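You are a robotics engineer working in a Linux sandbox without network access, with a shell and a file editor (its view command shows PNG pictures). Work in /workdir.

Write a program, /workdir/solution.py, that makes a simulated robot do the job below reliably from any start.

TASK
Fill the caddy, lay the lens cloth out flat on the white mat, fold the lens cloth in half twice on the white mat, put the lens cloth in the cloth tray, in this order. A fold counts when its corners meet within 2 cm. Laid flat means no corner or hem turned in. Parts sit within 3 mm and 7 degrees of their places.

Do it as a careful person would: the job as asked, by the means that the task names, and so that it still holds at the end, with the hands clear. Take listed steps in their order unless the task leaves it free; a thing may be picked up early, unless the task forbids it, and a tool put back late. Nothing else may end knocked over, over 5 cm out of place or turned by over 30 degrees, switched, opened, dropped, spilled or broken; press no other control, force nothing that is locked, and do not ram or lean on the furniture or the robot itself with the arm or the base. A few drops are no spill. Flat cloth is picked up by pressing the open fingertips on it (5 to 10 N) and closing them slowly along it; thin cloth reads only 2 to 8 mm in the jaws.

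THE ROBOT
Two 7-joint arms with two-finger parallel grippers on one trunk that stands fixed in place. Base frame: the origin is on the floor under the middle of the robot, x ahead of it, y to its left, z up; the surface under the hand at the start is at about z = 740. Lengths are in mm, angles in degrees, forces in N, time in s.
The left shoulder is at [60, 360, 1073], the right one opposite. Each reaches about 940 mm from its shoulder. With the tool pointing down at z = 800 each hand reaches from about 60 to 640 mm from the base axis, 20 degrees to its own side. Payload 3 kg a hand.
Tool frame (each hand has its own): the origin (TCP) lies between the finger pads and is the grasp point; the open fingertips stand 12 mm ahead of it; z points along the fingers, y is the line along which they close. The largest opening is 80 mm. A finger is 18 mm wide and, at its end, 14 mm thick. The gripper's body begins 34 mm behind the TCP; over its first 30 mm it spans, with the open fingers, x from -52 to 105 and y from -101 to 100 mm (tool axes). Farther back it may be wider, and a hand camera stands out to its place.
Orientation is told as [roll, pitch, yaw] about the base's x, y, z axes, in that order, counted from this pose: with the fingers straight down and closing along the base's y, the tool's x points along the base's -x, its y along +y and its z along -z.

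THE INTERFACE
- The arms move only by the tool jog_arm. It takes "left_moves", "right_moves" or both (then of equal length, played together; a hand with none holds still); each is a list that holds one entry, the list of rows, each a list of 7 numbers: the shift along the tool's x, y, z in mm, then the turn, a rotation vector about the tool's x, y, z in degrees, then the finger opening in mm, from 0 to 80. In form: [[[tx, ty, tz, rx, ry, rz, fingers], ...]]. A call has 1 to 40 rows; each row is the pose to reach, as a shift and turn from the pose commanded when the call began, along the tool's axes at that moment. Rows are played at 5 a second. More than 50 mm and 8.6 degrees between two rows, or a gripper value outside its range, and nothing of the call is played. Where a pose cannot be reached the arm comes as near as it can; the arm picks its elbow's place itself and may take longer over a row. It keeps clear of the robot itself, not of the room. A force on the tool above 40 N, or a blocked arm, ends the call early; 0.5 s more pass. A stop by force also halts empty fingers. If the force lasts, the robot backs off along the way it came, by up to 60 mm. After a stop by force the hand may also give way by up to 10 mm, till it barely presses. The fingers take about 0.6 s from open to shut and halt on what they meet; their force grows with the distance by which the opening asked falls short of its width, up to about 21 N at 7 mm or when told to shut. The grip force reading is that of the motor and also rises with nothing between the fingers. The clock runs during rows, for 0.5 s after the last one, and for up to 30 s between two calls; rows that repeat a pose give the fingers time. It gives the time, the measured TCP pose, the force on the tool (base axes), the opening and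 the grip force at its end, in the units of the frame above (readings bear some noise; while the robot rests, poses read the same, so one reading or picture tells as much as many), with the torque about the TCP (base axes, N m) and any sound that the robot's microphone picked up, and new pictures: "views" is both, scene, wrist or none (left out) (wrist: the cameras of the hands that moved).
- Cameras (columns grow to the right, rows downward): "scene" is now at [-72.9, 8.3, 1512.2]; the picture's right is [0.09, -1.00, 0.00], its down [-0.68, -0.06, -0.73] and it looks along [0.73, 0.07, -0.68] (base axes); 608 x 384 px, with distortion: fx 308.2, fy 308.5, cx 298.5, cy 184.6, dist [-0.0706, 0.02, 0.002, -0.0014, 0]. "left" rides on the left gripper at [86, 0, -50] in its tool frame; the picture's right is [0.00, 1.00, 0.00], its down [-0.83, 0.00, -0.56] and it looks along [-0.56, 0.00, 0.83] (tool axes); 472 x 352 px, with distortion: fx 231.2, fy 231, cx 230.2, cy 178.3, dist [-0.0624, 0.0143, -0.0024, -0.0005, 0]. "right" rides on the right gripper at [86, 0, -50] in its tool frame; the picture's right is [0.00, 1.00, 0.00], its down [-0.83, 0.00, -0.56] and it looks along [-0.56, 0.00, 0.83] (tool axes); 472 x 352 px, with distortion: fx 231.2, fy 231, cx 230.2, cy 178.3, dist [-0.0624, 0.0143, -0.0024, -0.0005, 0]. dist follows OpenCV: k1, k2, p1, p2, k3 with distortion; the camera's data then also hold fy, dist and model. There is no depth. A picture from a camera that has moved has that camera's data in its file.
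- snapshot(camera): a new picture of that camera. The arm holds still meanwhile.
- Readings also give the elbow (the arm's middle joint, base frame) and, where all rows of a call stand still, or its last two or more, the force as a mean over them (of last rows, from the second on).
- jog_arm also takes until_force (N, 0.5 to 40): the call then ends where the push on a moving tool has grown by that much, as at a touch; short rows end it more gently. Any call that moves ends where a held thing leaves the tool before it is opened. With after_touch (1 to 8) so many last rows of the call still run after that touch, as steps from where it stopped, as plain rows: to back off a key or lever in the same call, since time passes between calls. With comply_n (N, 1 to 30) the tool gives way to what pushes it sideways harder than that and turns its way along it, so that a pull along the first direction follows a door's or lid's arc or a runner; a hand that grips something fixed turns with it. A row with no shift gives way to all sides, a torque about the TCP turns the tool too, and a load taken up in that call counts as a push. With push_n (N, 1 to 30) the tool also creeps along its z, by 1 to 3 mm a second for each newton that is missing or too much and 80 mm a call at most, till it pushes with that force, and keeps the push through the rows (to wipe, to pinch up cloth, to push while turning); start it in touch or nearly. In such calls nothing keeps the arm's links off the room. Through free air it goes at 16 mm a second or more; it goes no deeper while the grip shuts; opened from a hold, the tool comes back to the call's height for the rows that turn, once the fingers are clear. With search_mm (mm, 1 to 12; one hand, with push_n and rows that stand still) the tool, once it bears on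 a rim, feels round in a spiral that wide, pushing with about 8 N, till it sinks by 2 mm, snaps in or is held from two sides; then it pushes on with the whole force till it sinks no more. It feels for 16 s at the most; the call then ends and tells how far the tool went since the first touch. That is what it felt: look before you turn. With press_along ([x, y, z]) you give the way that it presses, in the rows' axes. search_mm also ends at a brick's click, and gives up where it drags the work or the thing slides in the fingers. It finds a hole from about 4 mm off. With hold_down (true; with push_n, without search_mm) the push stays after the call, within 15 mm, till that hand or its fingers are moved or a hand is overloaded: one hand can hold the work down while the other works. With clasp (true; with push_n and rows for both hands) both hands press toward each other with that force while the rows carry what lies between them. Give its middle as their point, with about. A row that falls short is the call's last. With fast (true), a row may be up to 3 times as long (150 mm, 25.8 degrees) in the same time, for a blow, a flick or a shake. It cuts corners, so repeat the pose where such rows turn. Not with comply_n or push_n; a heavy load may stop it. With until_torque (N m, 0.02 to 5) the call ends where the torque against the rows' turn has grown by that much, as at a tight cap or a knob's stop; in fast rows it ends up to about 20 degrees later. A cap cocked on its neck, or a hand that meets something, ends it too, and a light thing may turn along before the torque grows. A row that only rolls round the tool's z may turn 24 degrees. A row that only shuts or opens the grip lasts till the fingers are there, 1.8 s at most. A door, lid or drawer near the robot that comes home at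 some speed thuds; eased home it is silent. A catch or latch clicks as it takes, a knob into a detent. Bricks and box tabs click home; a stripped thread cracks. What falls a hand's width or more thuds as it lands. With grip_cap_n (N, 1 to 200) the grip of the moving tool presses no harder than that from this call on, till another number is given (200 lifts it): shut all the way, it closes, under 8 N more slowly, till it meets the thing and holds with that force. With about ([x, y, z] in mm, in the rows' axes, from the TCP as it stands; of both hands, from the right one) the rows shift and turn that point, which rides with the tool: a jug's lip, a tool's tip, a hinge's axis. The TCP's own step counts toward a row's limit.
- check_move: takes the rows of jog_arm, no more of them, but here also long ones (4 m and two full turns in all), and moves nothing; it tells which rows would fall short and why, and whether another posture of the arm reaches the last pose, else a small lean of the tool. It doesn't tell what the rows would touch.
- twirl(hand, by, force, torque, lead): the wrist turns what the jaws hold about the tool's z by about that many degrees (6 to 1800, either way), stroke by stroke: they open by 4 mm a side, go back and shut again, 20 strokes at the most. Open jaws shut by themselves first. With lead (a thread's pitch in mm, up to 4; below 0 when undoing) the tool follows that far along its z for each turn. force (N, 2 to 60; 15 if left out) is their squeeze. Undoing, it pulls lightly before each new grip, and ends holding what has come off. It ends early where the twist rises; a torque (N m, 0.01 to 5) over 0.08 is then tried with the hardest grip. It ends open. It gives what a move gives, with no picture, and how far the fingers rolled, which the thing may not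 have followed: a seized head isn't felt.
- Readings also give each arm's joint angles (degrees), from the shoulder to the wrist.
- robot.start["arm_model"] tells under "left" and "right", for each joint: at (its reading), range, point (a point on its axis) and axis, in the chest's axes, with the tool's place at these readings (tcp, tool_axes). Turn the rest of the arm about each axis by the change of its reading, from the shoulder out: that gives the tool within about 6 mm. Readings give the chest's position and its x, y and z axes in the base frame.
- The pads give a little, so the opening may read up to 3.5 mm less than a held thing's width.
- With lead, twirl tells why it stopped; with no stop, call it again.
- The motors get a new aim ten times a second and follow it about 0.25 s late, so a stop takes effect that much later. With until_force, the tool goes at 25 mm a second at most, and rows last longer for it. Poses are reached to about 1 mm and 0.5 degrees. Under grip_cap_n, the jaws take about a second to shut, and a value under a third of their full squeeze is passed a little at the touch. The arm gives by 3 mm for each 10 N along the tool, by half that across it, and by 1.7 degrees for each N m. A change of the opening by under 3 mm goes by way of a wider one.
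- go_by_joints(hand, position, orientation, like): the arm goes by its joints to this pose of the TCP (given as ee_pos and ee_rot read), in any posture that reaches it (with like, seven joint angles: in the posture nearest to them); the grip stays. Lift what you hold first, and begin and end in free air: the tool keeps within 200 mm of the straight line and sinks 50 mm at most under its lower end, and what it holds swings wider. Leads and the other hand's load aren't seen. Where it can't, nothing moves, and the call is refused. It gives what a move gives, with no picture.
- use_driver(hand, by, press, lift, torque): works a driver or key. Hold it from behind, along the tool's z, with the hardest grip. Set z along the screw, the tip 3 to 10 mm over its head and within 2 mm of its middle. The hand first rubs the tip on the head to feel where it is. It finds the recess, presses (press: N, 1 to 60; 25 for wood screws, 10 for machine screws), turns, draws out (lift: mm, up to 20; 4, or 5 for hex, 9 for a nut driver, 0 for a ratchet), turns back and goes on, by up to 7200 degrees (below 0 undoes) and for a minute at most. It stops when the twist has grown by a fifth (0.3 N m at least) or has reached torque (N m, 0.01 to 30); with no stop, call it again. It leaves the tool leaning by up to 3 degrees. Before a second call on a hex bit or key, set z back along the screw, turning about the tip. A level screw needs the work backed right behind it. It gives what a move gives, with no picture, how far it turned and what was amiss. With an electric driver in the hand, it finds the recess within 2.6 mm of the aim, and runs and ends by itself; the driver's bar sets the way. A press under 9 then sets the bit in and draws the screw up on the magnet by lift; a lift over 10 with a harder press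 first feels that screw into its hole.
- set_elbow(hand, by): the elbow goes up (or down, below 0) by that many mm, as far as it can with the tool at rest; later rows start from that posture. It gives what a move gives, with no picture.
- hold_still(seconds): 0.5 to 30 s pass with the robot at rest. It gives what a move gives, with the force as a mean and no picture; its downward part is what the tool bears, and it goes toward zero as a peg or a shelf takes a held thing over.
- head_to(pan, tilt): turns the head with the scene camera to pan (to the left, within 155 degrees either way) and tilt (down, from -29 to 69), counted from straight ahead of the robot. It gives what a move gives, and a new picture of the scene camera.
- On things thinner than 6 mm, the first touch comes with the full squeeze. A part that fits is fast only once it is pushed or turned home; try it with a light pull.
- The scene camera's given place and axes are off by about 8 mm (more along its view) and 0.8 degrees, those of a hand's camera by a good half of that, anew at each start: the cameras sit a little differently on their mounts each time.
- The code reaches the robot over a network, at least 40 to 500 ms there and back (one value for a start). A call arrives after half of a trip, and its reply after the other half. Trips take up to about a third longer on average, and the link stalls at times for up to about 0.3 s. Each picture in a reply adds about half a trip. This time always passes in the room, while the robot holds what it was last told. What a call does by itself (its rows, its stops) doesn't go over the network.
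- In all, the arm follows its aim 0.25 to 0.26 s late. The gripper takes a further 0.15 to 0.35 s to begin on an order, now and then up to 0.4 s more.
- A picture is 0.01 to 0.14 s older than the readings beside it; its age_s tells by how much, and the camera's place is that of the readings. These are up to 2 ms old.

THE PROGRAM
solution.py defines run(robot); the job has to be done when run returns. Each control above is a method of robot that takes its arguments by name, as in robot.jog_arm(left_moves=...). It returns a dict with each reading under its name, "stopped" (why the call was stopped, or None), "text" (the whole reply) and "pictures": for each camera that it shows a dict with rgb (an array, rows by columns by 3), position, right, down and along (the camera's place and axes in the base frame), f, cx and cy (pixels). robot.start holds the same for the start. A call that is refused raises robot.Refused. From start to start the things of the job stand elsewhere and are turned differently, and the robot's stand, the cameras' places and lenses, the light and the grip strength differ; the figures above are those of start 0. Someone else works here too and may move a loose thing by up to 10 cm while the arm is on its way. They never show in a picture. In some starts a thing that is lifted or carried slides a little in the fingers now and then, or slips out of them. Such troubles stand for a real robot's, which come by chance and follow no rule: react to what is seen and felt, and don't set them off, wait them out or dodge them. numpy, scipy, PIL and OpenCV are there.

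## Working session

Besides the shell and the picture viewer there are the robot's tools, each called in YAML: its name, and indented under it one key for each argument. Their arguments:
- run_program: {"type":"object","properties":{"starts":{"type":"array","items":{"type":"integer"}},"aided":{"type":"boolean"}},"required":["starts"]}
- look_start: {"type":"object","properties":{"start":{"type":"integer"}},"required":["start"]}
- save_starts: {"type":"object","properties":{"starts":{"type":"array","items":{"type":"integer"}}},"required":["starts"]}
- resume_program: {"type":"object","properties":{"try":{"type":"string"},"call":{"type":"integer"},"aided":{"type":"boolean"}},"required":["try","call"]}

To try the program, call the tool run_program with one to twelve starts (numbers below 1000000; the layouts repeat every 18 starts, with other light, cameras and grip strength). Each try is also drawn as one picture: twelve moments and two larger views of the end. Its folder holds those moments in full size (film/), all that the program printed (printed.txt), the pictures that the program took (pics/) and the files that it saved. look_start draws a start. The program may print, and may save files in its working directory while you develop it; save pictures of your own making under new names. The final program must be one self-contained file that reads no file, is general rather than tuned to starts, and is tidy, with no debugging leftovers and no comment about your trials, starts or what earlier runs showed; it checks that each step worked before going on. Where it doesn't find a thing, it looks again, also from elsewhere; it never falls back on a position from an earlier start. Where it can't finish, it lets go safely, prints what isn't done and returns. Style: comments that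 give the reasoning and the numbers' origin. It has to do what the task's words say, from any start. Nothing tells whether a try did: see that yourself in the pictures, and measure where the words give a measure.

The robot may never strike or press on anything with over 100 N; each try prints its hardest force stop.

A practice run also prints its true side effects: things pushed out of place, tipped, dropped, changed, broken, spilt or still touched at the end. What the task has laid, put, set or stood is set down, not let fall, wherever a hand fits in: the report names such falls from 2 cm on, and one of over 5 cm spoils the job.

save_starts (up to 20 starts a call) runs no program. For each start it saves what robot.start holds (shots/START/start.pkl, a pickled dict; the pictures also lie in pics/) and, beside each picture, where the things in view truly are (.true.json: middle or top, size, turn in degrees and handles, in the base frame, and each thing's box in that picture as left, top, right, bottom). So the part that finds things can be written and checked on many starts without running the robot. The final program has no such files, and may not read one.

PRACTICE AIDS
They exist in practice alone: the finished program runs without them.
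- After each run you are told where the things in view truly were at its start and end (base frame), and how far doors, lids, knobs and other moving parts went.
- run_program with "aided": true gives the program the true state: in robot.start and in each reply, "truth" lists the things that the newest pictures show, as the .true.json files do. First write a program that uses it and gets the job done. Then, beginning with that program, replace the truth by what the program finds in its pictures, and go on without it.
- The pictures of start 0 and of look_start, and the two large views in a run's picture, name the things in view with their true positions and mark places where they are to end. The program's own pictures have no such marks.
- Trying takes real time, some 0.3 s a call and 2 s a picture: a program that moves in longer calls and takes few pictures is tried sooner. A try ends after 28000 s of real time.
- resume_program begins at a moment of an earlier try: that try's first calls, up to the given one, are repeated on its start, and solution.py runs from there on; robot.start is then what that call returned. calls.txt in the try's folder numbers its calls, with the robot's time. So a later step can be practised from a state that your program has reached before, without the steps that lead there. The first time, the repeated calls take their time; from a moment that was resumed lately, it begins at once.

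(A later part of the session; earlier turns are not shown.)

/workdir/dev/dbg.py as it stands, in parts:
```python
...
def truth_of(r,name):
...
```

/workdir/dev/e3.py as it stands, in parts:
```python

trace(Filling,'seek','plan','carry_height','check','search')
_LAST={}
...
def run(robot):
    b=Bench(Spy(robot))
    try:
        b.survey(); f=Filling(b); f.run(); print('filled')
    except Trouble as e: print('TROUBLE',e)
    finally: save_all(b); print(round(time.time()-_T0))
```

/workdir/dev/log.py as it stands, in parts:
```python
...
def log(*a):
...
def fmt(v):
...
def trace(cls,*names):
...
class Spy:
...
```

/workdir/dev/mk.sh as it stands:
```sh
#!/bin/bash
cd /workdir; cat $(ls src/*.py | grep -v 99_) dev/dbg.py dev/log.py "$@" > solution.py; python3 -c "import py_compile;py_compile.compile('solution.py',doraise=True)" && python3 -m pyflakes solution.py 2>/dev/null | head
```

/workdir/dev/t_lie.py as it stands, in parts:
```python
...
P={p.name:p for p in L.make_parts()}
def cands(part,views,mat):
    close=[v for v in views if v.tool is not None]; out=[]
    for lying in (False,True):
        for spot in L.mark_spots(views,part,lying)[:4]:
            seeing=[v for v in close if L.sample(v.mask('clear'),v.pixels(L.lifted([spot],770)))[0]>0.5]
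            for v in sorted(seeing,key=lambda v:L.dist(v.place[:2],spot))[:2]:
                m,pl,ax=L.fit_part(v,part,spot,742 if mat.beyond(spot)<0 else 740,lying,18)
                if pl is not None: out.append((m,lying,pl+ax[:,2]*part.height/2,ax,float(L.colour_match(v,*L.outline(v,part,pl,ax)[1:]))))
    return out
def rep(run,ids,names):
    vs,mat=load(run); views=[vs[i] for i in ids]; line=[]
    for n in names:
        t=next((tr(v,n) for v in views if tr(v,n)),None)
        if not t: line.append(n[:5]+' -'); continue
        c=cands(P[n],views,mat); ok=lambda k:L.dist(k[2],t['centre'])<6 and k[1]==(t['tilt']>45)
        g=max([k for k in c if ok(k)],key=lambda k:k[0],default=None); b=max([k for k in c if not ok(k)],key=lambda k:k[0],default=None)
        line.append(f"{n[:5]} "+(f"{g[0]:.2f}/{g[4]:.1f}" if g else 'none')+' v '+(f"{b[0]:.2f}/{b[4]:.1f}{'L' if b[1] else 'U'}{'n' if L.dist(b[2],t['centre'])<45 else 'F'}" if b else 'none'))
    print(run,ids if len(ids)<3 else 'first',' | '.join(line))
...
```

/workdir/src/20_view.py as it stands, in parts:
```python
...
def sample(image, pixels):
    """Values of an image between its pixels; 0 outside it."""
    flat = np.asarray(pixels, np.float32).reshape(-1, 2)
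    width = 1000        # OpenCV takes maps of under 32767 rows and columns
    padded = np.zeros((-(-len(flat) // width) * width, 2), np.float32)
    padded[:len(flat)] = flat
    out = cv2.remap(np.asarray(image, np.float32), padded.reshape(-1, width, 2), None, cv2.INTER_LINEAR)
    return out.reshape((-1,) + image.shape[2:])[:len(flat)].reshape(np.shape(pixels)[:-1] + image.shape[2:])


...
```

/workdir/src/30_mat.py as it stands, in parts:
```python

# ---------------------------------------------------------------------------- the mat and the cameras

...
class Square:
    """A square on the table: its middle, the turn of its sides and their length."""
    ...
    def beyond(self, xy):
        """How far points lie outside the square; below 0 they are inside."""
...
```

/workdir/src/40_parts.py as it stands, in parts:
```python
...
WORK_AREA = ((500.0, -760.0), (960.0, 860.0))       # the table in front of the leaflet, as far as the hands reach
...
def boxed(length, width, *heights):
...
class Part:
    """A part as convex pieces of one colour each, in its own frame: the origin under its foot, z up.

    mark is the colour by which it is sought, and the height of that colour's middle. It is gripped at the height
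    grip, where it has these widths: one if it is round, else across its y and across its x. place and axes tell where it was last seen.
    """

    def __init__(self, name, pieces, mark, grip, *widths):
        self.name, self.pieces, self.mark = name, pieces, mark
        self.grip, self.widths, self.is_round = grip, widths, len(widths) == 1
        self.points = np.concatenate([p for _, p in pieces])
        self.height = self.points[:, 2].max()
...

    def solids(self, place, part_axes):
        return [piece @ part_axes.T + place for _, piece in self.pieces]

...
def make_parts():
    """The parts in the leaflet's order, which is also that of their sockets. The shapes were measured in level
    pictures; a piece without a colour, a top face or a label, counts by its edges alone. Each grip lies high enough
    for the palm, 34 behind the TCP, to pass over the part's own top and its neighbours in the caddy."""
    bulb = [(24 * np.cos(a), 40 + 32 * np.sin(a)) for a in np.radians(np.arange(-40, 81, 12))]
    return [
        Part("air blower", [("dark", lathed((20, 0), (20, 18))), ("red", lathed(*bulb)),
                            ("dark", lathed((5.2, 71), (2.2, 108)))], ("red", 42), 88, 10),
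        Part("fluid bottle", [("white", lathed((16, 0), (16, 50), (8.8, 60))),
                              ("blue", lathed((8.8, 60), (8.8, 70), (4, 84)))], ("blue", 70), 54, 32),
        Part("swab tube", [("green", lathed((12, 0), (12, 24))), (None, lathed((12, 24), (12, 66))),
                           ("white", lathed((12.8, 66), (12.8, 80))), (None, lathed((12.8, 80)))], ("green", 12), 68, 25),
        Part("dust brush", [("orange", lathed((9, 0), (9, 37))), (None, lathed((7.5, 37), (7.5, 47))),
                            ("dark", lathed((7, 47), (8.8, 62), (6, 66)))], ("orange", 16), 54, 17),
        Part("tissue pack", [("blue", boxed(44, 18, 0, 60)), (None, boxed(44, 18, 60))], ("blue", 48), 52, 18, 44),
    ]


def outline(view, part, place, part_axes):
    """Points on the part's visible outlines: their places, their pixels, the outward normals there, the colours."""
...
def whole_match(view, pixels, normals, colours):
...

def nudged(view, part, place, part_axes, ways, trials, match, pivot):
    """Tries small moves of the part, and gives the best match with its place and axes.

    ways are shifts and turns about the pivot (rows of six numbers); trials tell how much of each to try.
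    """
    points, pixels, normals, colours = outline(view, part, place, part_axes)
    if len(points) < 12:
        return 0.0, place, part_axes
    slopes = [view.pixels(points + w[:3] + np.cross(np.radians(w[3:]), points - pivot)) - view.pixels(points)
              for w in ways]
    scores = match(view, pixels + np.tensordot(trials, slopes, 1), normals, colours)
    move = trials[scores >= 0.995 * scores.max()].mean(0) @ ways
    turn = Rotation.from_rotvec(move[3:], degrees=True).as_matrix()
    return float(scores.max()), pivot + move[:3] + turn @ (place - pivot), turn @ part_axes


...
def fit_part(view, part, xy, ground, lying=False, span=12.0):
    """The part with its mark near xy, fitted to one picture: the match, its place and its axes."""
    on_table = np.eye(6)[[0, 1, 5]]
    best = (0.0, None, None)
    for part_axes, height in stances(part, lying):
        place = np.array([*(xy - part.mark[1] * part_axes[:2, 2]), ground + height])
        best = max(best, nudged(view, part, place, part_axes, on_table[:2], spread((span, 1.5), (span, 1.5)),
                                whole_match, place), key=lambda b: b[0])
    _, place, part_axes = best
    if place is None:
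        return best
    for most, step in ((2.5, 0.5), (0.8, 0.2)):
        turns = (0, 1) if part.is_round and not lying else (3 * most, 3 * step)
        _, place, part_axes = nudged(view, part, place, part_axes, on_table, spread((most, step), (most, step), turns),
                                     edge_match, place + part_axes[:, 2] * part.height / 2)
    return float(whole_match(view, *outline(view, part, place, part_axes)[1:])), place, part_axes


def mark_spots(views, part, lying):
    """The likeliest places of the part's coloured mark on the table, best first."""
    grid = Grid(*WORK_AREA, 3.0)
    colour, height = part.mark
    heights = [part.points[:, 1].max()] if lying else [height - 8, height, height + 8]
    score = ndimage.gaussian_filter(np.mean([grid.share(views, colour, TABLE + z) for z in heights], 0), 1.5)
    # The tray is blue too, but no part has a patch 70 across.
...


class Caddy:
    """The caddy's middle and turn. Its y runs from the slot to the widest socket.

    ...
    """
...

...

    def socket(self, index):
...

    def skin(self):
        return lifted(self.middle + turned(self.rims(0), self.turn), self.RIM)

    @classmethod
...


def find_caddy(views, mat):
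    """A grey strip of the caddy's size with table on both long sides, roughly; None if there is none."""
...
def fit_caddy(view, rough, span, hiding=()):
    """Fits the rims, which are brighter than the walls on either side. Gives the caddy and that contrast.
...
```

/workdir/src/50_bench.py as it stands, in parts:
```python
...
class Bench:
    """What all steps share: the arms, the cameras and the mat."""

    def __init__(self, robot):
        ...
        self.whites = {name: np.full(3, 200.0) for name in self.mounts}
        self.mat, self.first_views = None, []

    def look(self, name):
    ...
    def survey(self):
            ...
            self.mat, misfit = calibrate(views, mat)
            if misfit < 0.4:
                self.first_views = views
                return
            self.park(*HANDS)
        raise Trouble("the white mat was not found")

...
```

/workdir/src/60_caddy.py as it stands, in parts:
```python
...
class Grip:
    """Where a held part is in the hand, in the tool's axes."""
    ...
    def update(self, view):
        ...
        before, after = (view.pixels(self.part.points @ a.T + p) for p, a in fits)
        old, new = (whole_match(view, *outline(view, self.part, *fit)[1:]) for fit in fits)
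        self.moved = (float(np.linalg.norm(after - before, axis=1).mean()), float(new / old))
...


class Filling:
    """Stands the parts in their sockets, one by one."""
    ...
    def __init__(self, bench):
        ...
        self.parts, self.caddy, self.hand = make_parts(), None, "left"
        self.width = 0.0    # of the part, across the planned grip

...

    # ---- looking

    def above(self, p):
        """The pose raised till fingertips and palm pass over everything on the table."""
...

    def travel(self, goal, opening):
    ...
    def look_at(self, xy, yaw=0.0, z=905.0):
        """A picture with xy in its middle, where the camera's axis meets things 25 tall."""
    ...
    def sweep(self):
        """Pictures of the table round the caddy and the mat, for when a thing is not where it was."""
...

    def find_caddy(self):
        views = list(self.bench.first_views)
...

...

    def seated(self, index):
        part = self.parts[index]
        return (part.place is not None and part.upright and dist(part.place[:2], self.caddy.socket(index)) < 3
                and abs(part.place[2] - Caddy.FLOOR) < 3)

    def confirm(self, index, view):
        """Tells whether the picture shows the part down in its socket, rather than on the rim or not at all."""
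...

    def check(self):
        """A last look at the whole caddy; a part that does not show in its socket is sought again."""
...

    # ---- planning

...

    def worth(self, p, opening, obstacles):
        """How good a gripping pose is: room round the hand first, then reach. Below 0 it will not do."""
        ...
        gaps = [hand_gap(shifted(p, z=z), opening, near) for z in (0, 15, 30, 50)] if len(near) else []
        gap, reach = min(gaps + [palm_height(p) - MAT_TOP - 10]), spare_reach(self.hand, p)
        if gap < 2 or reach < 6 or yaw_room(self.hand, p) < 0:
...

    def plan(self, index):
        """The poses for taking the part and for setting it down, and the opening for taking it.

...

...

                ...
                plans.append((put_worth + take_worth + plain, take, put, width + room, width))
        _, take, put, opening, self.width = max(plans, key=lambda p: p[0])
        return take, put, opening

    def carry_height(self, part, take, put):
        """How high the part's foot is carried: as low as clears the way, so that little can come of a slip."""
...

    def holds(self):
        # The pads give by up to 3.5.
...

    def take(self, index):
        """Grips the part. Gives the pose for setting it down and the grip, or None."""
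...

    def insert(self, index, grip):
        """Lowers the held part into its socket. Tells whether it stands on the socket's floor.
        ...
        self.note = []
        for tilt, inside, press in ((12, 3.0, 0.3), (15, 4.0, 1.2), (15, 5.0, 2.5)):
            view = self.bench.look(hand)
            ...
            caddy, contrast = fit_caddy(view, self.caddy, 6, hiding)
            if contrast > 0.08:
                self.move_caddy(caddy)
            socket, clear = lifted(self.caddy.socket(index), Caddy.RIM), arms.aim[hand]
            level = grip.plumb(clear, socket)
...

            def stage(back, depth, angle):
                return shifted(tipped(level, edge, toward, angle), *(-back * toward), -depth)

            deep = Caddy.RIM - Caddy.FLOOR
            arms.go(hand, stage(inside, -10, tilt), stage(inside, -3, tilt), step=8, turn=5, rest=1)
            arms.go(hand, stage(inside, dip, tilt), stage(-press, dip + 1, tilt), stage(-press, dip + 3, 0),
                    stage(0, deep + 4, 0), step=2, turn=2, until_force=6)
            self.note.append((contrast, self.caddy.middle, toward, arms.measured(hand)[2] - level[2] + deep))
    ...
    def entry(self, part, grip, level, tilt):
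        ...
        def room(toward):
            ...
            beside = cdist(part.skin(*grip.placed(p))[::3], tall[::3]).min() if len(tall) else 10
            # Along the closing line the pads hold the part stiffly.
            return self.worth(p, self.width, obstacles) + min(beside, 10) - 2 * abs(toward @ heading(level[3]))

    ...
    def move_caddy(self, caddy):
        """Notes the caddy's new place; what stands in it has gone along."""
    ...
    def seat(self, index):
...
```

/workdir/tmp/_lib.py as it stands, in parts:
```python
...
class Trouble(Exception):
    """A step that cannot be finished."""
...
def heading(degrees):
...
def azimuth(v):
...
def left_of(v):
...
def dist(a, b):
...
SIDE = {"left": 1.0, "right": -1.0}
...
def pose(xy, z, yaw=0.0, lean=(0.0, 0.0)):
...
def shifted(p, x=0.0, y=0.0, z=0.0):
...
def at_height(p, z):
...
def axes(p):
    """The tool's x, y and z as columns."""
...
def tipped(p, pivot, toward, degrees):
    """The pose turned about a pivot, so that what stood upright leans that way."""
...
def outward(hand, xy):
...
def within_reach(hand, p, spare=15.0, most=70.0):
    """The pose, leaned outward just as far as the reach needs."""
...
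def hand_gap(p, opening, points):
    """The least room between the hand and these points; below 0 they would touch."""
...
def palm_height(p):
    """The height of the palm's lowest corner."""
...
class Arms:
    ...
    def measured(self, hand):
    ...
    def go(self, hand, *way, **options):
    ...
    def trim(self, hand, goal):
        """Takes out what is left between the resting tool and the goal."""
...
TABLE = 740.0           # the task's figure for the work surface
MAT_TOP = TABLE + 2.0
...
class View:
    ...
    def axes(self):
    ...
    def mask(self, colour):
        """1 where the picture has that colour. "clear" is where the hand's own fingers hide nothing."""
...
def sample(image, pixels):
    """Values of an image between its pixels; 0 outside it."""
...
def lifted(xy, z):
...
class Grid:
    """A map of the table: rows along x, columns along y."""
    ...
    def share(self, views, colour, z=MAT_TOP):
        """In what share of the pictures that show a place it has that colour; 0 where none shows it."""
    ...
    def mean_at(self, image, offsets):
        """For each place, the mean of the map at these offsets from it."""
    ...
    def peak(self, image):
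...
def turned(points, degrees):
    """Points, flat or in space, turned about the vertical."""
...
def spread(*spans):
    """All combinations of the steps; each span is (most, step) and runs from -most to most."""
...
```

View /workdir/tmp/a.png

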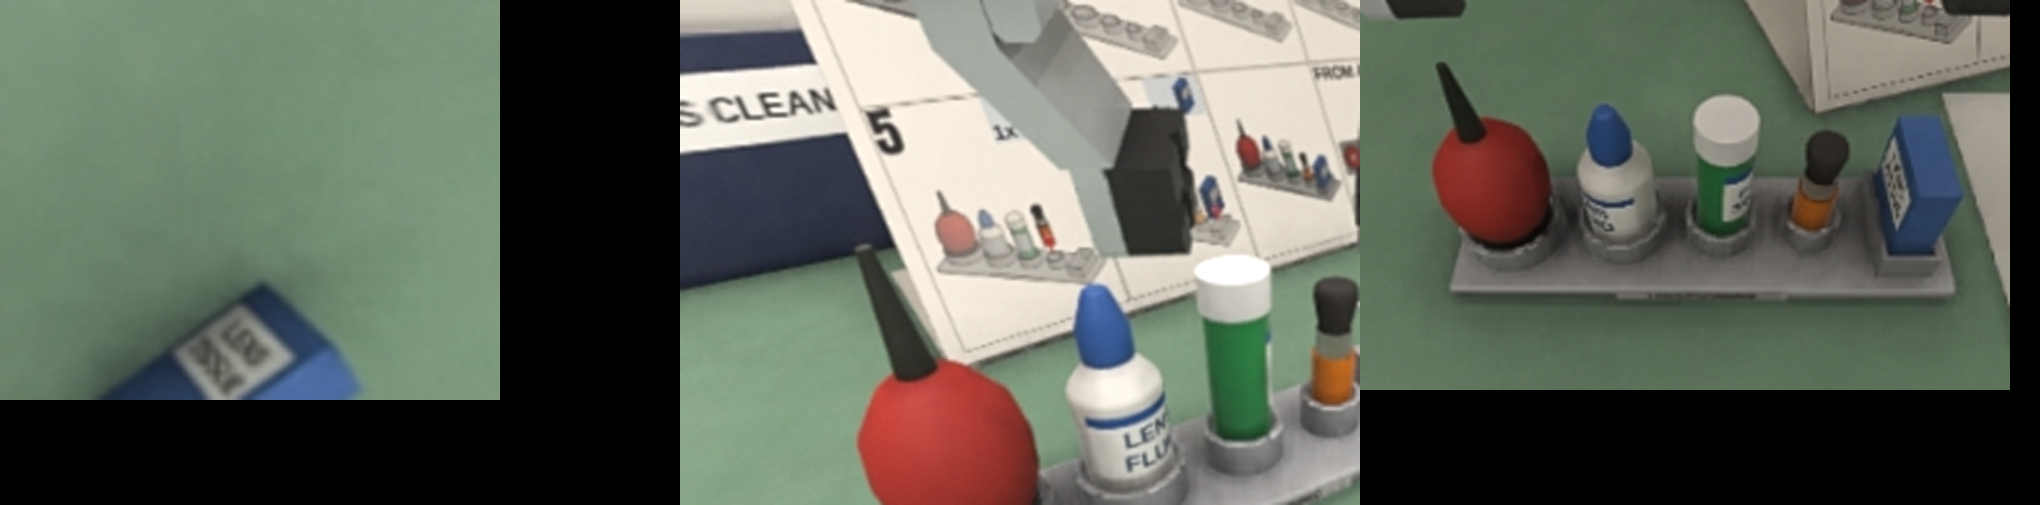

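```bash
cd /workdir; python3 - <<'E'
s=open('src/40_parts.py').read()
a=s.index('    mark is the colour by which'); b=s.index('    def solids')
s=s[:a]+'''    It is sought by the colour mark, whose middle lies at the height mark_height. It is gripped at the height grip,
    where it has these widths: one if it is round, else across its y and across its x. place and axes tell where
    it was last seen.
    """

    def __init__(self, name, pieces, mark, grip, *widths):
        self.name, self.pieces, (self.mark, self.mark_height) = name, pieces, mark
        self.grip, self.widths, self.is_round = grip, widths, len(widths) == 1
        self.points = np.concatenate([p for _, p in pieces])
        self.height = self.points[:, 2].max()
        self.place, self.axes = None, np.eye(3)

    @property
    def upright(self):
        return self.axes[2, 2] > 0.9

'''+s[b:]
s=s.replace('''(None, boxed(44, 18, 60))], ("blue", 48), 52, 18, 44)''','''(None, boxed(44, 18, 60))], ("blue", 40), 52, 18, 44)''')
s=s.replace('("green", 12), 68, 25','("green", 20), 68, 25')
s=s.replace("xy - part.mark[1] * part_axes","xy - part.mark_height * part_axes")
s=s.replace('''    return float(whole_match(view, *outline(view, part, place, part_axes)[1:])), place, part_axes
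''','''    if lying and not part.is_round:
        place, part_axes = label_up(view, part, place, part_axes)
    return float(whole_match(view, *outline(view, part, place, part_axes)[1:])), place, part_axes


def label_up(view, part, place, part_axes):
    """The pack looks the same either way round but for its label, which lies in its upper half."""
    face = np.sign((view.place - place) @ part_axes[:, 1]) * part.widths[0] / 2
    low, high = (sample(view.mask("blue"), view.pixels(
        np.insert(spread((10, 2), (6, 2)) + [0, z], 1, face, 1) @ part_axes.T + place)).mean() for z in (16, 44))
    return (place, part_axes) if low >= high else (place + part.height * part_axes[:, 2], part_axes * [-1, 1, -1])
''')
a=s.index('def mark_spots'); b=s.index('class Caddy')
s=s[:a]+'''def mark_spots(views, part, lying, tray):
    """The likeliest places of the part's coloured mark on the table, best first."""
    grid = Grid(*WORK_AREA, 3.0)
    heights = np.array([0.7, 1.0]) * max(part.widths[-1], 20) if lying else part.mark_height + np.array([-10, 0, 10])
    score = ndimage.gaussian_filter(np.mean([grid.share(views, part.mark, TABLE + z) for z in heights], 0), 2)
    score[tray.beyond(grid.xy) < 70] = 0        # the tray is blue too
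    peaks = np.argwhere((score == ndimage.maximum_filter(score, 11)) & (score > 0.15))
    return [grid.place(p) for p in sorted(peaks, key=lambda p: -score[tuple(p)])]


'''+s[b:]
open('src/40_parts.py','w').write(s)

s=open('src/30_mat.py').read()
s=s.rstrip()+'''


TRAY_SIDE, TRAY_FLOOR, TRAY_RIM = 190.0, TABLE + 4.0, TABLE + 20.0      # as measured in the pictures


def find_tray(views):
    """The blue square, to a few mm; None if the pictures show none."""
    grid = Grid((500, -800), (1150, 800), 4.0)
    blue = grid.share(views, "blue", TRAY_RIM - 6)
    edge = np.concatenate([turned(np.c_[np.ones(17), np.linspace(-0.8, 0.8, 17)], a) for a in range(0, 360, 90)])
    fits = [(*grid.peak(grid.mean_at(blue, turned(edge * (TRAY_SIDE / 2 - 6), a))
                        - grid.mean_at(blue, turned(edge * (TRAY_SIDE / 2 + 12), a))), a) for a in range(-45, 45, 2)]
    score, middle, turn = max(fits, key=lambda f: f[0])
    return Square(middle, turn, TRAY_SIDE) if score > 0.45 else None

'''
s=s.replace("the mat and the cameras","the mat, the cameras and the tray").replace("# ---------------------------------------------------------------------------- the mat,","# ------------------------------------------------------------------ the mat,")
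open('src/30_mat.py','w').write(s)

s=open('src/50_bench.py').read()
s=s.replace("self.mat, self.first_views = None, []","self.mat, self.tray, self.first_views = None, None, []")
s=s.replace('''            if misfit < 0.4:
                self.first_views = views''','''            self.tray = find_tray(views)
            if misfit < 0.4 and self.tray is not None:
                self.first_views = views''').replace('raise Trouble("the white mat was not found")','raise Trouble("the white mat and the tray were not found")')
s=s.replace("the arms, the cameras and the mat","the arms, the cameras, the mat and the tray")
open('src/50_bench.py','w').write(s)

s=open('src/60_caddy.py').read()
a=s.index('    SURE = '); b=s.index('    # ---- looking')
s=s[:a]+'''    SURE = 1.1              # right fits match 1.3 to 2.4, fits to the bare table under 0.8

    def __init__(self, bench):
        self.bench, self.arms = bench, bench.arms
        self.parts, self.hand = make_parts(), "left"
        self.caddy = self.home = None       # home is where the caddy stood at first
        self.width = 0.0                    # of the part, across the planned grip

    def run(self):
        self.find_caddy(self.bench.first_views)
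        for index, part in enumerate(self.parts):
            if not self.seated(index):
                self.seek(part, self.bench.first_views, fallen=False)
        for _ in range(3):
            for index, part in enumerate(self.parts):
                for _ in range(10):
                    if self.seated(index):
                        break
                    if part.place is None:
                        self.search(part)
                    if part.upright:
                        self.transfer(index)
                    else:
                        self.stand_up(part)
                if not self.seated(index):
                    raise Trouble(f"the {part.name} is not in the caddy")
            self.find_caddy([], self.caddy)
            if all(self.seated(i) for i in range(len(self.parts))):
                return
        raise Trouble("the caddy is not filled")

'''+s[b:]
a=s.index('    def find_caddy(self)'); b=s.index('    def seated(self')
s=s[:a]+'''    def find_caddy(self, views, near=None):
        """Measures the caddy from above and sees which parts stand in it."""
        views = list(views)
        for extra in itertools.chain([None], self.sweep()):
            views += [extra] if extra else []
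            rough = find_caddy(views, self.bench.mat) if views else near
            if rough is None:
                continue
            view = self.look_at(rough.middle, z=925)
            inside = [self.seated(i) for i in range(len(self.parts))]
            hiding = [s for i, p in enumerate(self.parts) if inside[i]
                      for s in p.solids(lifted(rough.socket(i), Caddy.FLOOR), turned(np.eye(3), rough.turn).T)]
            # The rims stand out by 0.11 to 0.19 where the fit is right, and by under 0.07 elsewhere.
            caddy, contrast = fit_caddy(view, rough, 6 if rough is near else 18, hiding)
            self.found = contrast
            if contrast < 0.08:
                continue
            self.caddy, self.home = caddy, caddy.middle if rough is not near else self.home
            for index, part in enumerate(self.parts):
                if self.confirm(index, view):
                    part.place, part.axes = self.seat(index)
                elif inside[index]:
                    part.place = None
            return
        raise Trouble("the caddy was not found")

    def ground(self, xy):
        return Caddy.RIM if self.caddy.covers(xy) else self.bench.ground(xy)

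    def seek(self, part, views, fallen=True):
        """Looks for the part in these pictures, and notes where it is. Tells whether it was found."""
        close = [v for v in views if v.tool is not None]
        best = (self.SURE, None, None)
        for lying in (False, True)[:1 + fallen]:
            for spot in mark_spots(views, part, lying, self.bench.tray)[:4]:
                seeing = [v for v in close if sample(v.mask("clear"), v.pixels(lifted([spot], TABLE + 30)))[0] > 0.5]
                for view in sorted(seeing, key=lambda v: dist(v.place[:2], spot))[:2]:
                    for ground in {self.ground(spot), self.bench.ground(spot)}:
                        fit = fit_part(view, part, spot, ground, lying, span=18)
                        if fit[0] > best[0] and not self.taken(part, fit[1] + fit[2][:, 2] * part.mark_height):
                            best = fit
        self.match = best[0]
        if best[1] is not None:
            part.place, part.axes = best[1:]
        return best[1] is not None

    def taken(self, part, place):
        """Whether a find is only another part that is known to stand there."""
        return any(p is not part and p.place is not None and dist(p.place[:2], place[:2]) < 24 for p in self.parts)

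    def search(self, part):
        """Looks round the table, and keeps the best find unless one is plainly right."""
        best = (0.0, None, None)
        for view in self.sweep():
            if self.seek(part, [view]) and self.match > best[0]:
                best = (self.match, part.place, part.axes)
            if best[0] > 1.6:
                break
        _, part.place, part.axes = best
        if part.place is None:
            raise Trouble(f"the {part.name} was not found")

    def refit(self, part, view, span=12.0):
        """Fits the part anew near where it was, and gives the match."""
        mark = (part.place + part.mark_height * part.axes[:, 2])[:2]
        match, place, part_axes = fit_part(view, part, mark, self.ground(mark), not part.upright, span)
        if match > self.SURE:
            part.place, part.axes = place, part_axes
        return match

    def review(self, view):
        """Brings the places of all loose parts up to date: one that has moved must not get in the hand's way."""
        for index, part in enumerate(self.parts):
            if part.place is not None and not self.seated(index):
                pixels = view.pixels(part.skin()[::5])
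                shown = sample(view.mask("clear"), pixels).mean() > 0.8
                # At close range the wrong stance, standing for lying, matches up to 1.7.
                if shown and self.refit(part, view) < 1.7:
                    known = part.place, part.axes
                    if not self.seek(part, [view]):
                        part.place, part.axes = known
                        yield part

'''+s[b:]
a=s.index('    def check(self)'); b=s.index('    # ---- planning')
s=s[:a]+s[b:]
s=s.replace("palm_height(p) - MAT_TOP - 10","palm_height(p) - MAT_TOP")
a=s.index('    def carry_height'); b=s.index('    def holds(self)')
s=s[:a]+'''    def route(self, part, take, put):
        """The way for carrying: as low as clears all things, round them if need be, so that little can come of a
        slip. It leaves 17 under the foot, since a part may slide that far down in the fingers."""
        obstacles, radius = self.obstacles(part), np.linalg.norm(part.points[:, :2], axis=1).max()
        detours = [(0, 0)] + list(itertools.product((-70, -130), (0, -70, 70)))
        for foot, detour in itertools.product(np.arange(Caddy.RIM + 18, self.CLEAR + 12, 12), detours):
            start, end = (at_height(p, foot + part.grip) for p in (take, put))
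            via = shifted(end, *detour)
            via[3:] += (start - end)[3:] * dist(via[:2], end[:2]) / (dist(via[:2], end[:2]) + dist(via[:2], start[:2]))
            way = np.concatenate([np.linspace(start, via, 16), np.linspace(via, end, 8)])
            tall = obstacles[obstacles[:, 2] > foot - 17, :2]
            gaps = np.array([(hand_gap(p, self.width, obstacles),
                              np.linalg.norm(tall - p[:2], axis=1).min(initial=99) - radius) for p in way])
            if np.all(gaps.min(0) >= np.minimum(10, gaps[[0, -1]].min(0) - 1)):
                break
        return [start, via, end]

    def free_spot(self, part, poses_at):
        """The best of the poses that poses_at gives for spots on the mat."""
        obstacles = self.obstacles(part)
        spots = self.bench.mat.middle + spread((60, 60), (60, 60)) + [-30, 40 * SIDE[self.hand]]
        return max((p for xy in spots for p in poses_at(xy)), key=lambda p: self.worth(p, 80, obstacles)
                   + min(np.linalg.norm(obstacles[:, :2] - p[:2], axis=1).min(), 130) / 10)

    # ---- doing

    def approach(self, part, plan):
        """Brings the open hand down round the part. plan gives the pose for that and the opening, from the part's
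        place as last seen. Tells whether the part is there as planned."""
        arms, hand, upright = self.arms, self.hand, part.upright
        # The part may have been moved meanwhile, so the aim is taken from straight above it.
        for attempt in range(5):
            take, opening = plan()
            if attempt and dist(arms.aim[hand][:2], take[:2]) < 15 and dist(arms.aim[hand][3:], take[3:]) < 12:
                break
            self.travel(self.above(take), opening)
            if part in list(self.review(self.bench.look(hand))):
                part.place = None
            if part.place is None or part.upright != upright:
                return False
        arms.go(hand, (self.above(take), opening), take, step=25, rest=3)
        seen = part.place
        if upright and (self.refit(part, self.bench.look(hand), 6) < self.SURE or dist(part.place, seen) > 5):
            self.let_go(part, opening)
            return False
        take[:2] += (part.place - seen)[:2]
        if dist(arms.measured(hand)[:2], take[:2]) > 1.5:
            arms.trim(hand, take)
        arms.grip({hand: 0}, rows=2)
        if not self.holds():
            self.let_go(part, opening)
        return self.holds() and arms.opening[hand] == 0

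    def let_go(self, part, opening, index=None):
        """Opens the hand, raises it and sees where the part is; index names the socket that it should be in."""
        self.arms.grip({self.hand: opening}, rows=2)
        here = self.arms.aim[self.hand]
        self.arms.go(self.hand, at_height(here, max(here[2], self.above(here)[2])), step=30, rest=2)
        view = self.bench.look(self.hand)
        if index is not None and self.confirm(index, view):
            part.place, part.axes = self.seat(index)
        elif not self.seek(part, [view]) or self.match < 1.6:
            part.place = None

    def transfer(self, index):
        """One try at taking the part to its socket. Whatever comes of it, the hand ends empty."""
        part, arms, hand = self.parts[index], self.arms, self.hand
        if not self.approach(part, lambda: self.plan(index)[:2]):
            return
        grip, take = Grip(part, self.bench.look(hand)), arms.aim[hand]
        way = self.route(part, take, self.put)
        way.append(at_height(way[-1], Caddy.RIM + 18 + part.grip))
        seated = arms.go(hand, *way, step=30, rest=3) and self.holds() and self.insert(index, grip)
        if not seated and self.holds():
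            arms.go(hand, *way[::-1], at_height(take, take[2] + 20), step=25)
            arms.go(hand, shifted(take, z=-4), step=4, until_force=3)
        self.let_go(part, self.width + 10, index if seated else None)

    def stand_up(self, part):
        """One try at standing a fallen part on a free spot of the mat.

        The hand takes it leaning 21 degrees toward the foot and swings on by 90; in both poses the palm just clears
        the table. Where that first pose can't be had, the part is only laid down a better way round.
        """
        arms, hand, height = self.arms, self.hand, 46.0

        def plan():
            skin = (part.skin() - part.place) @ part.axes
            across = skin[abs(skin[:, 2] - height) < 9] @ part.axes.T[:, :2] @ left_of(part.axes[:2, 2])
            self.width, spot = np.ptp(across), part.place + height * part.axes[:, 2]
            opening, footward = min(self.width + 22, 80), azimuth(-part.axes[:2, 2])
            low = max(spot[2], self.ground(spot) + 16)
            poses = [within_reach(hand, pose(spot, low, footward + turn)) for turn in (-360, -180, 0, 180)]
            poses += [pose(spot, low, footward + turn, 21 * heading(footward)) for turn in (-360, 0)]
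            worths = np.array([self.worth(p, opening, self.obstacles(part)) for p in poses]) + [0, 0, 0, 0, 30, 30]
            self.standing = worths.argmax() > 3
            return poses[worths.argmax()], opening

        if not self.approach(part, plan):
            return
        take = arms.aim[hand]

        def poses_at(xy):
            out = azimuth(outward(hand, xy))
            if self.standing:
                return [pose(xy, MAT_TOP + height, yaw, -69 * heading(yaw))
                        for yaw in out - SIDE[hand] * np.array([175, 150, 125])]
            return [pose(xy, take[2] - self.ground(take) + MAT_TOP, out + turn, turned(take[4:], out + turn - take[3]))
                    for turn in SIDE[hand] * np.array([45, -135])]

        put = self.free_spot(part, poses_at)
        level = pose(put, 0, put[3], turned(take[4:], put[3] - take[3]))
        if arms.go(hand, self.above(take), self.above(level), self.above(put), shifted(put, z=18), step=30):
            arms.go(hand, shifted(put, z=-6), step=3, until_force=2.5)
        opening = min(self.width + 22, 80)
        arms.grip({hand: opening}, rows=2)
        if self.standing:
            # Back along the fingers first, or the palm would catch the part's top.
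            back = shifted(arms.aim[hand], *(-45 * axes(put)[:, 2]))
            arms.go(hand, back, self.above(back), self.above(pose(put, 0, put[3])), step=30)
        self.let_go(part, opening)

'''+s[b:]
a=s.index('    def take(self, index)'); b=s.index('    def insert(self')
s=s[:a]+s[b:]
s=s.replace('''        _, take, put, opening, self.width = max(plans, key=lambda p: p[0])
        return take, put, opening''','''        _, take, self.put, opening, self.width = max(plans, key=lambda p: p[0])
        return take, opening''').replace("lambda: self.plan(index)[:2]","lambda: self.plan(index)")
s=s.replace('"""The poses for taking the part and for setting it down, and the opening for taking it.','"""Gives the pose and the opening for taking the part, and notes the pose for setting it down.')
s=s.replace("((12, 3.0, 0.3), (15, 4.0, 1.2), (15, 5.0, 2.5))","((13, 3.0, 0.3), (15, 4.0, 1.5), (15, 5.0, 3.0))")
s=s.replace('''            def stage(back, depth, angle):
                return shifted(tipped(level, edge, toward, angle), *(-back * toward), -depth)
''','''            def stage(back, depth, angle):
                # The tilted flank overhangs the foot's edge; back counts from the flank at the rim's height.
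                back += max(depth, 0) * np.tan(np.radians(angle))
                return shifted(tipped(level, edge, toward, angle), *(-back * toward), -depth)
''').replace('''stage(inside, dip, tilt), stage(-press, dip + 1, tilt), stage(-press, dip + 3, 0),
                    stage(0, deep + 4, 0), step=2, turn=2, until_force=6)''','''stage(inside, 1.5, tilt), stage(-press, 2.5, tilt), stage(-press, dip + 1.5, tilt),
                    stage(-press, dip + 3, 0), stage(0, deep + 4, 0), step=2, turn=2, until_force=7)''')
s=s.replace('''            # Along the closing line the pads hold the part stiffly.
            return self.worth(p, self.width, obstacles) + min(beside, 10) - 2 * abs(toward @ heading(level[3]))''','''            # The foot may nudge the caddy a little that way, which had best be toward where it stood.
            homeward = np.clip(toward @ (self.home - self.caddy.middle), -2, 2)
            return self.worth(p, self.width, obstacles) + min(beside, 10) + 2 * homeward''')
s=s.replace('''            if contrast > 0.08:
                self.move_caddy(caddy)
''','''            if contrast < 0.07:
                self.caddy_lost = True
                return False
            self.move_caddy(caddy)
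''').replace('''        self.let_go(part, self.width + 10, index if seated else None)
''','''        self.let_go(part, self.width + 10, index if seated else None)
        if self.caddy_lost:
            self.caddy_lost = False
            self.find_caddy([], self.caddy)
''').replace('''        self.width = 0.0                    # of''','''        self.caddy_lost = False
        self.width = 0.0                    # of''')
s=s.replace('''        part = self.parts[index]
        return (part.place is not None and part.upright and''','''        part = self.parts[index]
        return (part.place is not None and part.upright and self.caddy is not None and''')
open('src/60_caddy.py','w').write(s)
s=open('src/40_parts.py').read()
s=s.replace('''    def skin(self):
        return lifted(self.middle''','''    def covers(self, xy):
        return bool(np.all(np.abs(turned(xy[:2] - self.middle, -self.turn)) < np.array(self.HALF) - 10))

    def skin(self):
        return lifted(self.middle''')
open('src/40_parts.py','w').write(s)
s=open('dev/e3.py').read()
s=s.replace("trace(Filling,'seek','plan','carry_height','check','search')","""trace(Filling,'plan','route','search','stand_up','approach','refit','free_spot')
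_sk=Filling.seek
def _sk2(self,part,views,**k):
    r=_sk(self,part,views,**k); t=next((t for t in (truth_of({'truth':v.truth},part.name) for v in views) if t),None)
    log('  seek',part.name,[v.shot for v in views],r,fmt(self.match),r and fmt(part.place+part.axes[:,2]*part.height/2),r and fmt(part.axes[:,2]),'true',t and (t['centre'],t['tilt'])); return r
Filling.seek=_sk2
_fc=Filling.find_caddy
def _fc2(self,*a):
    _fc(self,*a); log('  caddy',fmt(self.caddy.middle),fmt(self.caddy.turn),fmt(self.found),[self.seated(i) for i in range(5)])
Filling.find_caddy=_fc2""")
s=s.replace("b=Bench(Spy(robot))","if 'left_ee_pos' not in robot.start: robot.start=robot.hold_still(seconds=.5)\n    b=Bench(Spy(robot))")
open('dev/e3.py','w').write(s)
E
dev/mk.sh dev/e3.py
sed -i 's/L.mark_spots(views,part,lying)/L.mark_spots(views,part,lying,TRAY[0])/; s/^def cands/TRAY=[0]\ndef cands/; s/    vs,mat=load(run); views=/    vs,mat=load(run); TRAY[0]=L.find_tray(vs[:6]); t=tr(vs[0],"clean tray"); print("tray",TRAY[0].middle-t["top"][:2],L.wrap(TRAY[0].turn-t["yaw"],90),end=" "); views=/' dev/t_lie.py; python3 dev/t_lie.py; grep -n "stop\|c89\|c90\|c91" runs/020_start1/log.txt | head -5; sed -n 212,217p runs/018_start8/calls.txt
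```

```text
tray [ 2. -4.] -2.0 020_start2 first air b 2.37/0.9 v 1.60/0.7Ln | fluid 2.16/1.0 v 1.70/0.7LF | swab  2.27/0.4 v 1.60/0.7LF | dust  1.73/0.6 v 1.18/0.4Ln | tissu 2.29/0.9 v 2.10/0.9Ln
tray [ 1. -5.] 0.0 020_start7 first air b 1.82/0.9 v 1.08/0.5Ln | fluid 2.35/1.0 v 1.48/0.9LF | swab  1.46/0.9 v 1.25/0.7Ln | dust  1.62/0.6 v 1.35/0.5Un | tissu 2.47/0.9 v 2.40/1.0Ln
tray [-3.  4.] -1.0 020_start8 first air b 2.44/1.0 v 1.50/0.6Ln | fluid 1.46/1.0 v 1.30/0.5LF | swab  2.17/0.8 v 1.39/0.4Ln | dust  1.87/0.7 v 1.55/0.6Ln | tissu 2.00/1.0 v 1.53/0.7Ln
tray [ 0. -5.] 0.0 020_start28 first air b 1.88/0.9 v 1.19/0.5Ln | fluid 1.28/1.0 v 1.23/0.4LF | swab  2.13/0.8 v 1.05/0.4LF | dust  1.65/0.8 v 0.94/0.2Ln | tissu 1.75/0.8 v 1.43/0.6Ln
tray [-1. -2.] 1.0 020_start32 first air b 2.33/0.9 v 1.39/0.5Ln | fluid 2.34/1.0 v 1.30/0.7LF | swab  2.42/1.0 v 1.93/0.8LF | dust  1.79/0.7 v 1.13/0.4Ln | tissu 2.18/1.0 v 1.71/0.8Ln
tray [-2. -4.] 0.0 17:[64s c34] !! jog_arm stopped: stopped in row 14 (left hand): the held thing left the tool; the commanded pose is now the measured one
45:[159s c89] !! jog_arm stopped: stopped in row 10 (left hand): the held thing left the tool; the commanded pose is now the measured one
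212 311.8 s jog_arm
213 313.1 s jog_arm
214 314.5 s jog_arm
215 314.6 s snapshot
216 317.7 s jog_arm
217 317.7 s snapshotTraceback (most recent call last):
  File "/workdir/dev/t_lie.py", line 25, in <module>
    for s in (2,7,8,28,32,33): rep(f'020_start{s}',range(6),P)
                               ~~~^^^^^^^^^^^^^^^^^^^^^^^^^^^^
  File "/workdir/dev/t_lie.py", line 19, in rep
    c=cands(P[n],views,mat); ok=lambda k:L.dist(k[2],t['centre'])<6 and k[1]==(t['tilt']>45)
  File "/workdir/dev/t_lie.py", line 11, in cands
    m,pl,ax=L.fit_part(v,part,spot,742 if mat.beyond(spot)<0 else 740,lying,18)
            ~~~~~~~~~~^^^^^^^^^^^^^^^^^^^^^^^^^^^^^^^^^^^^^^^^^^^^^^^^^^^^^^^^^
  File "/workdir/tmp/_lib.py", line 688, in fit_part
    return float(whole_match(view, *outline(view, part, place, part_axes)[1:])), place, part_axes
                 ~~~~~~~~~~~^^^^^^^^^^^^^^^^^^^^^^^^^^^^^^^^^^^^^^^^^^^^^^^^^^
  File "/workdir/tmp/_lib.py", line 641, in whole_match
    return colour_match(view, pixels, normals, colours, [""]) + 2 * edge_match(view, pixels, normals, colours)
                                                                    ~~~~~~~~~~^^^^^^^^^^^^^^^^^^^^^^^^^^^^^^^^
  File "/workdir/tmp/_lib.py", line 636, in edge_match
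    step = sample(view.rgb, pixels + 0.9 * normals) - sample(view.rgb, pixels - 0.9 * normals)
           ~~~~~~^^^^^^^^^^^^^^^^^^^^^^^^^^^^^^^^^^
  File "/workdir/tmp/_lib.py", line 338, in sample
    out = cv2.remap(np.asarray(image, np.float32), padded.reshape(-1, width, 2), None, cv2.INTER_LINEAR)
cv2.error: OpenCV(4.12.0) /io/opencv/modules/imgproc/src/imgwarp.cpp:1703: error: (-215:Assertion failed) !_map1.empty() in function 'remap'
```

```bash
cd /workdir; python3 - <<'E'
s=open('src/40_parts.py').read()
s=s.replace('''def nudged(''','''def match_at(view, part, place, part_axes):
    """The best match within 2 mm of this place."""
    return nudged(view, part, place, part_axes, np.eye(6)[:2], spread((2, 1), (2, 1)), whole_match, place)[0]


def nudged(''')
s=s.replace("    return float(whole_match(view, *outline(view, part, place, part_axes)[1:])), place, part_axes","    return match_at(view, part, place, part_axes), place, part_axes")
open('src/40_parts.py','w').write(s)
s=open('src/60_caddy.py').read()
s=s.replace("old, new = (whole_match(view, *outline(view, self.part, *fit)[1:]) for fit in fits)","old, new = (float(whole_match(view, *outline(view, self.part, *fit)[1:])) for fit in fits)")
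a=s.index('    def seek(self'); b=s.index('    def taken(self')
s=s[:a]+'''    def seek(self, part, views, fallen=True):
        """Looks for the part in these pictures, and notes where it is. Gives the match, or 0."""
        best = (self.SURE, None, None)
        for lying in (False, True)[:1 + fallen]:
            for spot in mark_spots(views, part, lying, self.bench.tray)[:4]:
                seeing = [v for v in views if v.tool is not None
                          and sample(v.mask("clear"), v.pixels(lifted([spot], TABLE + 30)))[0] > 0.5]
                seeing = sorted(seeing, key=lambda v: dist(v.place[:2], spot))[:2]
                for view, ground in itertools.product(seeing, {self.ground(spot), self.bench.ground(spot)}):
                    match, place, part_axes = fit_part(view, part, spot, ground, lying, span=18)
                    # Standing and lying can look alike from one side, but not from two.
                    if fallen and match > best[0]:
                        match = np.mean([match_at(v, part, place, part_axes) for v in seeing])
                    if match > best[0] and not self.taken(part, place + part_axes[:, 2] * part.mark_height):
                        best = (match, place, part_axes)
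        if best[1] is None:
            return 0.0
        _, part.place, part.axes = best
        return best[0]

'''+s[b:]
a=s.index('    def search(self'); b=s.index('    def refit(self')
s=s[:a]+'''    def search(self, part):
        """Looks round the table, first under the hand, and makes sure of a find from two sides."""
        under_hand = (self.look_at(self.arms.aim[self.hand][:2], z=980) for _ in range(1))
        for view in itertools.chain(under_hand, self.sweep()):
            if self.seek(part, [view]):
                xy = (part.place + part.axes[:, 2] * part.height / 2)[:2]
                out = azimuth(outward(self.hand, xy))
                if self.seek(part, [self.look_at(xy, out + turn, 920) for turn in (-50, 40)]) > 1.25:
                    return
        part.place = None
        raise Trouble(f"the {part.name} was not found")

'''+s[b:]
a=s.index('    def review(self'); b=s.index('    def seated(self')
s=s[:a]+'''    def review(self, view):
        """Brings the places of all loose parts up to date: one that has moved must not get in the hand's way.
        Gives those that the picture should show and does not."""
        loose = [p for i, p in enumerate(self.parts) if p.place is not None and not self.seated(i)]
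        shown = [p for p in loose if sample(view.mask("clear"), view.pixels(p.skin()[::5])).mean() > 0.8]
        return [p for p in shown if self.refit(p, view) < 1.25 and self.seek(p, [view], not p.upright) < 1.25]

'''+s[b:]
s=s.replace('''            if part in list(self.review(self.bench.look(hand))):
                part.place = None
            if part.place is None or part.upright != upright:
                return False''','''            if part in self.review(self.bench.look(hand)) or part.upright != upright:
                part.place = None
                return False''')
a=s.index('    def let_go(self'); b=s.index('    def transfer(self')
s=s[:a]+'''    def let_go(self, part, opening):
        """Opens the hand and raises it. Where the part is now has to be seen anew."""
        self.arms.grip({self.hand: opening}, rows=2)
        here = self.arms.aim[self.hand]
        self.arms.go(self.hand, at_height(here, max(here[2], self.above(here)[2])), step=30, rest=2)
        part.place = None

'''+s[b:]
s=s.replace('''        self.let_go(part, self.width + 10, index if seated else None)
''','''        self.let_go(part, self.width + 10)
        if seated and self.confirm(index, self.bench.look(hand)):
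            part.place, part.axes = self.seat(index)
''')
s=s.replace('''                    if part.place is None:
                        self.search(part)
                    if part.upright:''','''                    if part.place is None:
                        self.search(part)
                    elif part.upright:''').replace("for _ in range(10):\n                    if self.seated","for _ in range(16):\n                    if self.seated")
s=s.replace('''        if not self.holds():
            self.let_go(part, opening)
        return self.holds() and arms.opening[hand] == 0
''','''        if not self.holds():
            self.let_go(part, opening)
        return part.place is not None
''')
open('src/60_caddy.py','w').write(s)
s=open('src/20_view.py').read()
s=s.replace("padded = np.zeros((-(-len(flat) // width) * width, 2), np.float32)","padded = np.zeros(((len(flat) // width + 1) * width, 2), np.float32)")
open('src/20_view.py','w').write(s)
s=open('dev/e3.py').read()
s=s.replace("r,fmt(self.match),r and fmt(part.place+part.axes[:,2]*part.height/2),r and fmt(part.axes[:,2])","fmt(r),r and fmt(part.place+part.axes[:,2]*part.height/2),r and fmt(part.axes[:,2])").replace("def _sk2(self,part,views,**k):\n    r=_sk(self,part,views,**k)","def _sk2(self,part,views,*a,**k):\n    r=_sk(self,part,views,*a,**k)")
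open('dev/e3.py','w').write(s)
E
dev/mk.sh dev/e3.py; sed -i 's/for s in (2,7,8,28,32,33)/for s in (33,)/' dev/t_lie.py; python3 dev/t_lie.py
```

```text
tray [-2. -4.] 0.0 020_start33 first air b 2.23/0.9 v 1.57/0.5Ln | fluid 2.18/1.0 v 1.29/0.0LF | swab  2.40/0.0 v 1.27/0.8Ln | dust  2.27/0.9 v 1.78/0.6Ln | tissu 2.19/0.9 v 1.30/0.5Ln
7.190632104873657
tray [-3.  3.] 0.0 020_start1 [35] tissu none v 1.19/0.5UF
tray [-3.  3.] 0.0 020_start1 [36] tissu none v 0.75/0.0LF
tray [-3.  3.] 0.0 020_start1 [37] tissu 1.69/0.8 v 1.21/0.4LF
tray [-3.  3.] 0.0 020_start1 [38] tissu none v 1.23/0.4UF
tray [-3.  4.] -1.0 018_start8 [24] swab  none v 1.21/1.0Ln
tray [-3.  4.] -1.0 018_start8 [25] swab  1.59/0.5 v 0.82/0.6Un
tray [-3.  4.] -1.0 018_start8 [26] swab  2.06/1.0 v 1.05/0.4UF
tray [-3.  4.] -1.0 018_start8 [27] swab  1.68/0.7 v 0.62/0.2Un
tray [-3.  4.] -1.0 018_start8 [28] swab  1.66/0.5 v 1.46/0.4Ln
tray [-3.  4.] -1.0 018_start8 [29] swab  1.72/0.8 v 1.13/0.7Ln
```

resume_program:
  try: "020_start1"
  call: 91
  aided: true

```text
start 1: the program ran to its end; ended at 540 s after 170 calls; force stops 0; side effects: none; picture: runs/021_start1/film.png
truly, at the start (base frame, mm): air blower middle [585.0, 291.0, 794.0], turned -29.0 degrees; fluid bottle middle [756.0, 276.0, 782.0], turned 165.0 degrees; swab tube middle [618.0, 166.0, 780.0], turned 29.0 degrees; dust brush middle [587.0, 12.0, 773.0], turned -112.0 degrees; tissue pack middle [678.0, 201.0, 770.0], turned -48.0 degrees; lens cloth middle [607.0, -513.0, 756.0], its own corners [[699.0, -506.0, 741.0], [651.0, -594.0, 741.0], [576.0, -590.0, 741.0], [525.0, -395.0, 738.0]], 33% lying open; white mat top [740.0, -200.0, 742.0], turned -90.0 degrees; clean tray top [943.0, -471.0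, 744.0], turned -73.0 degrees; caddy middle [810.0, 115.0, 752.0], turned -90.0 degrees
truly, at the end (base frame, mm): air blower middle [811.0, 207.0, 802.0], turned -29.0 degrees; fluid bottle middle [810.0, 153.0, 790.0], turned -62.0 degrees; swab tube middle [809.0, 106.0, 788.0], turned 29.0 degrees; dust brush middle [807.0, 63.0, 781.0], turned -111.0 degrees; tissue pack middle [820.0, 20.0, 785.0], turned 179.0 degrees; lens cloth middle [607.0, -513.0, 756.0], its own corners [[699.0, -506.0, 741.0], [651.0, -594.0, 741.0], [576.0, -590.0, 741.0], [525.0, -395.0, 738.0]], 33% lying open; white mat top [740.0, -200.0, 742.0], turned -90.0 degrees; clean tray top [943.0, -471.0, 744.0], turned -73.0 degrees; caddy middle [809.0, 115.0, 752.0], turned -91.0 degrees; leaflet middle [1080.0, 10.0, 873.0], turned -83.0 degrees
false slip tissue pack (48.99, 1.37)
TROUBLE the tissue pack is not in the caddy
622
```

resume_program:
  try: "018_start8"
  call: 214
  aided: true

```text
start 8: the program ran to its end; ended at 503 s after 98 calls; force stops 2, the hardest at 42 N; side effects: none; picture: runs/022_start8/film.png
truly, at the start (base frame, mm): air blower middle [601.0, 465.0, 794.0], turned 105.0 degrees; fluid bottle middle [686.0, 206.0, 784.0], turned 173.0 degrees; swab tube middle [743.0, 206.0, 782.0], turned -7.0 degrees; dust brush middle [746.0, 309.0, 773.0], turned -22.0 degrees; tissue pack middle [614.0, 349.0, 770.0], turned -118.0 degrees; lens cloth middle [613.0, -206.0, 763.0], its own corners [[687.0, -214.0, 741.0], [629.0, -279.0, 741.0], [556.0, -291.0, 764.0], [655.0, -108.0, 741.0]], 24% lying open; white mat top [740.0, 100.0, 742.0], turned -90.0 degrees; clean tray top [931.0, -208.0, 744.0], turned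 -86.0 degrees
truly, at the end (base frame, mm): air blower middle [809.0, 508.0, 802.0], turned 103.0 degrees; fluid bottle middle [809.0, 453.0, 790.0], turned -140.0 degrees; swab tube middle [653.0, 140.0, 782.0], turned 31.0 degrees; dust brush middle [746.0, 309.0, 773.0], turned -22.0 degrees; tissue pack middle [614.0, 349.0, 770.0], turned -118.0 degrees; lens cloth middle [613.0, -206.0, 763.0], its own corners [[687.0, -214.0, 741.0], [629.0, -279.0, 741.0], [556.0, -291.0, 764.0], [655.0, -108.0, 741.0]], 24% lying open; white mat top [740.0, 100.0, 742.0], turned -90.0 degrees; clean tray top [931.0, -208.0, 744.0], turned -86.0 degrees; caddy middle [809.0, 416.0, 752.0], turned -90.0 degrees
TROUBLE the swab tube is not in the caddy
585
```

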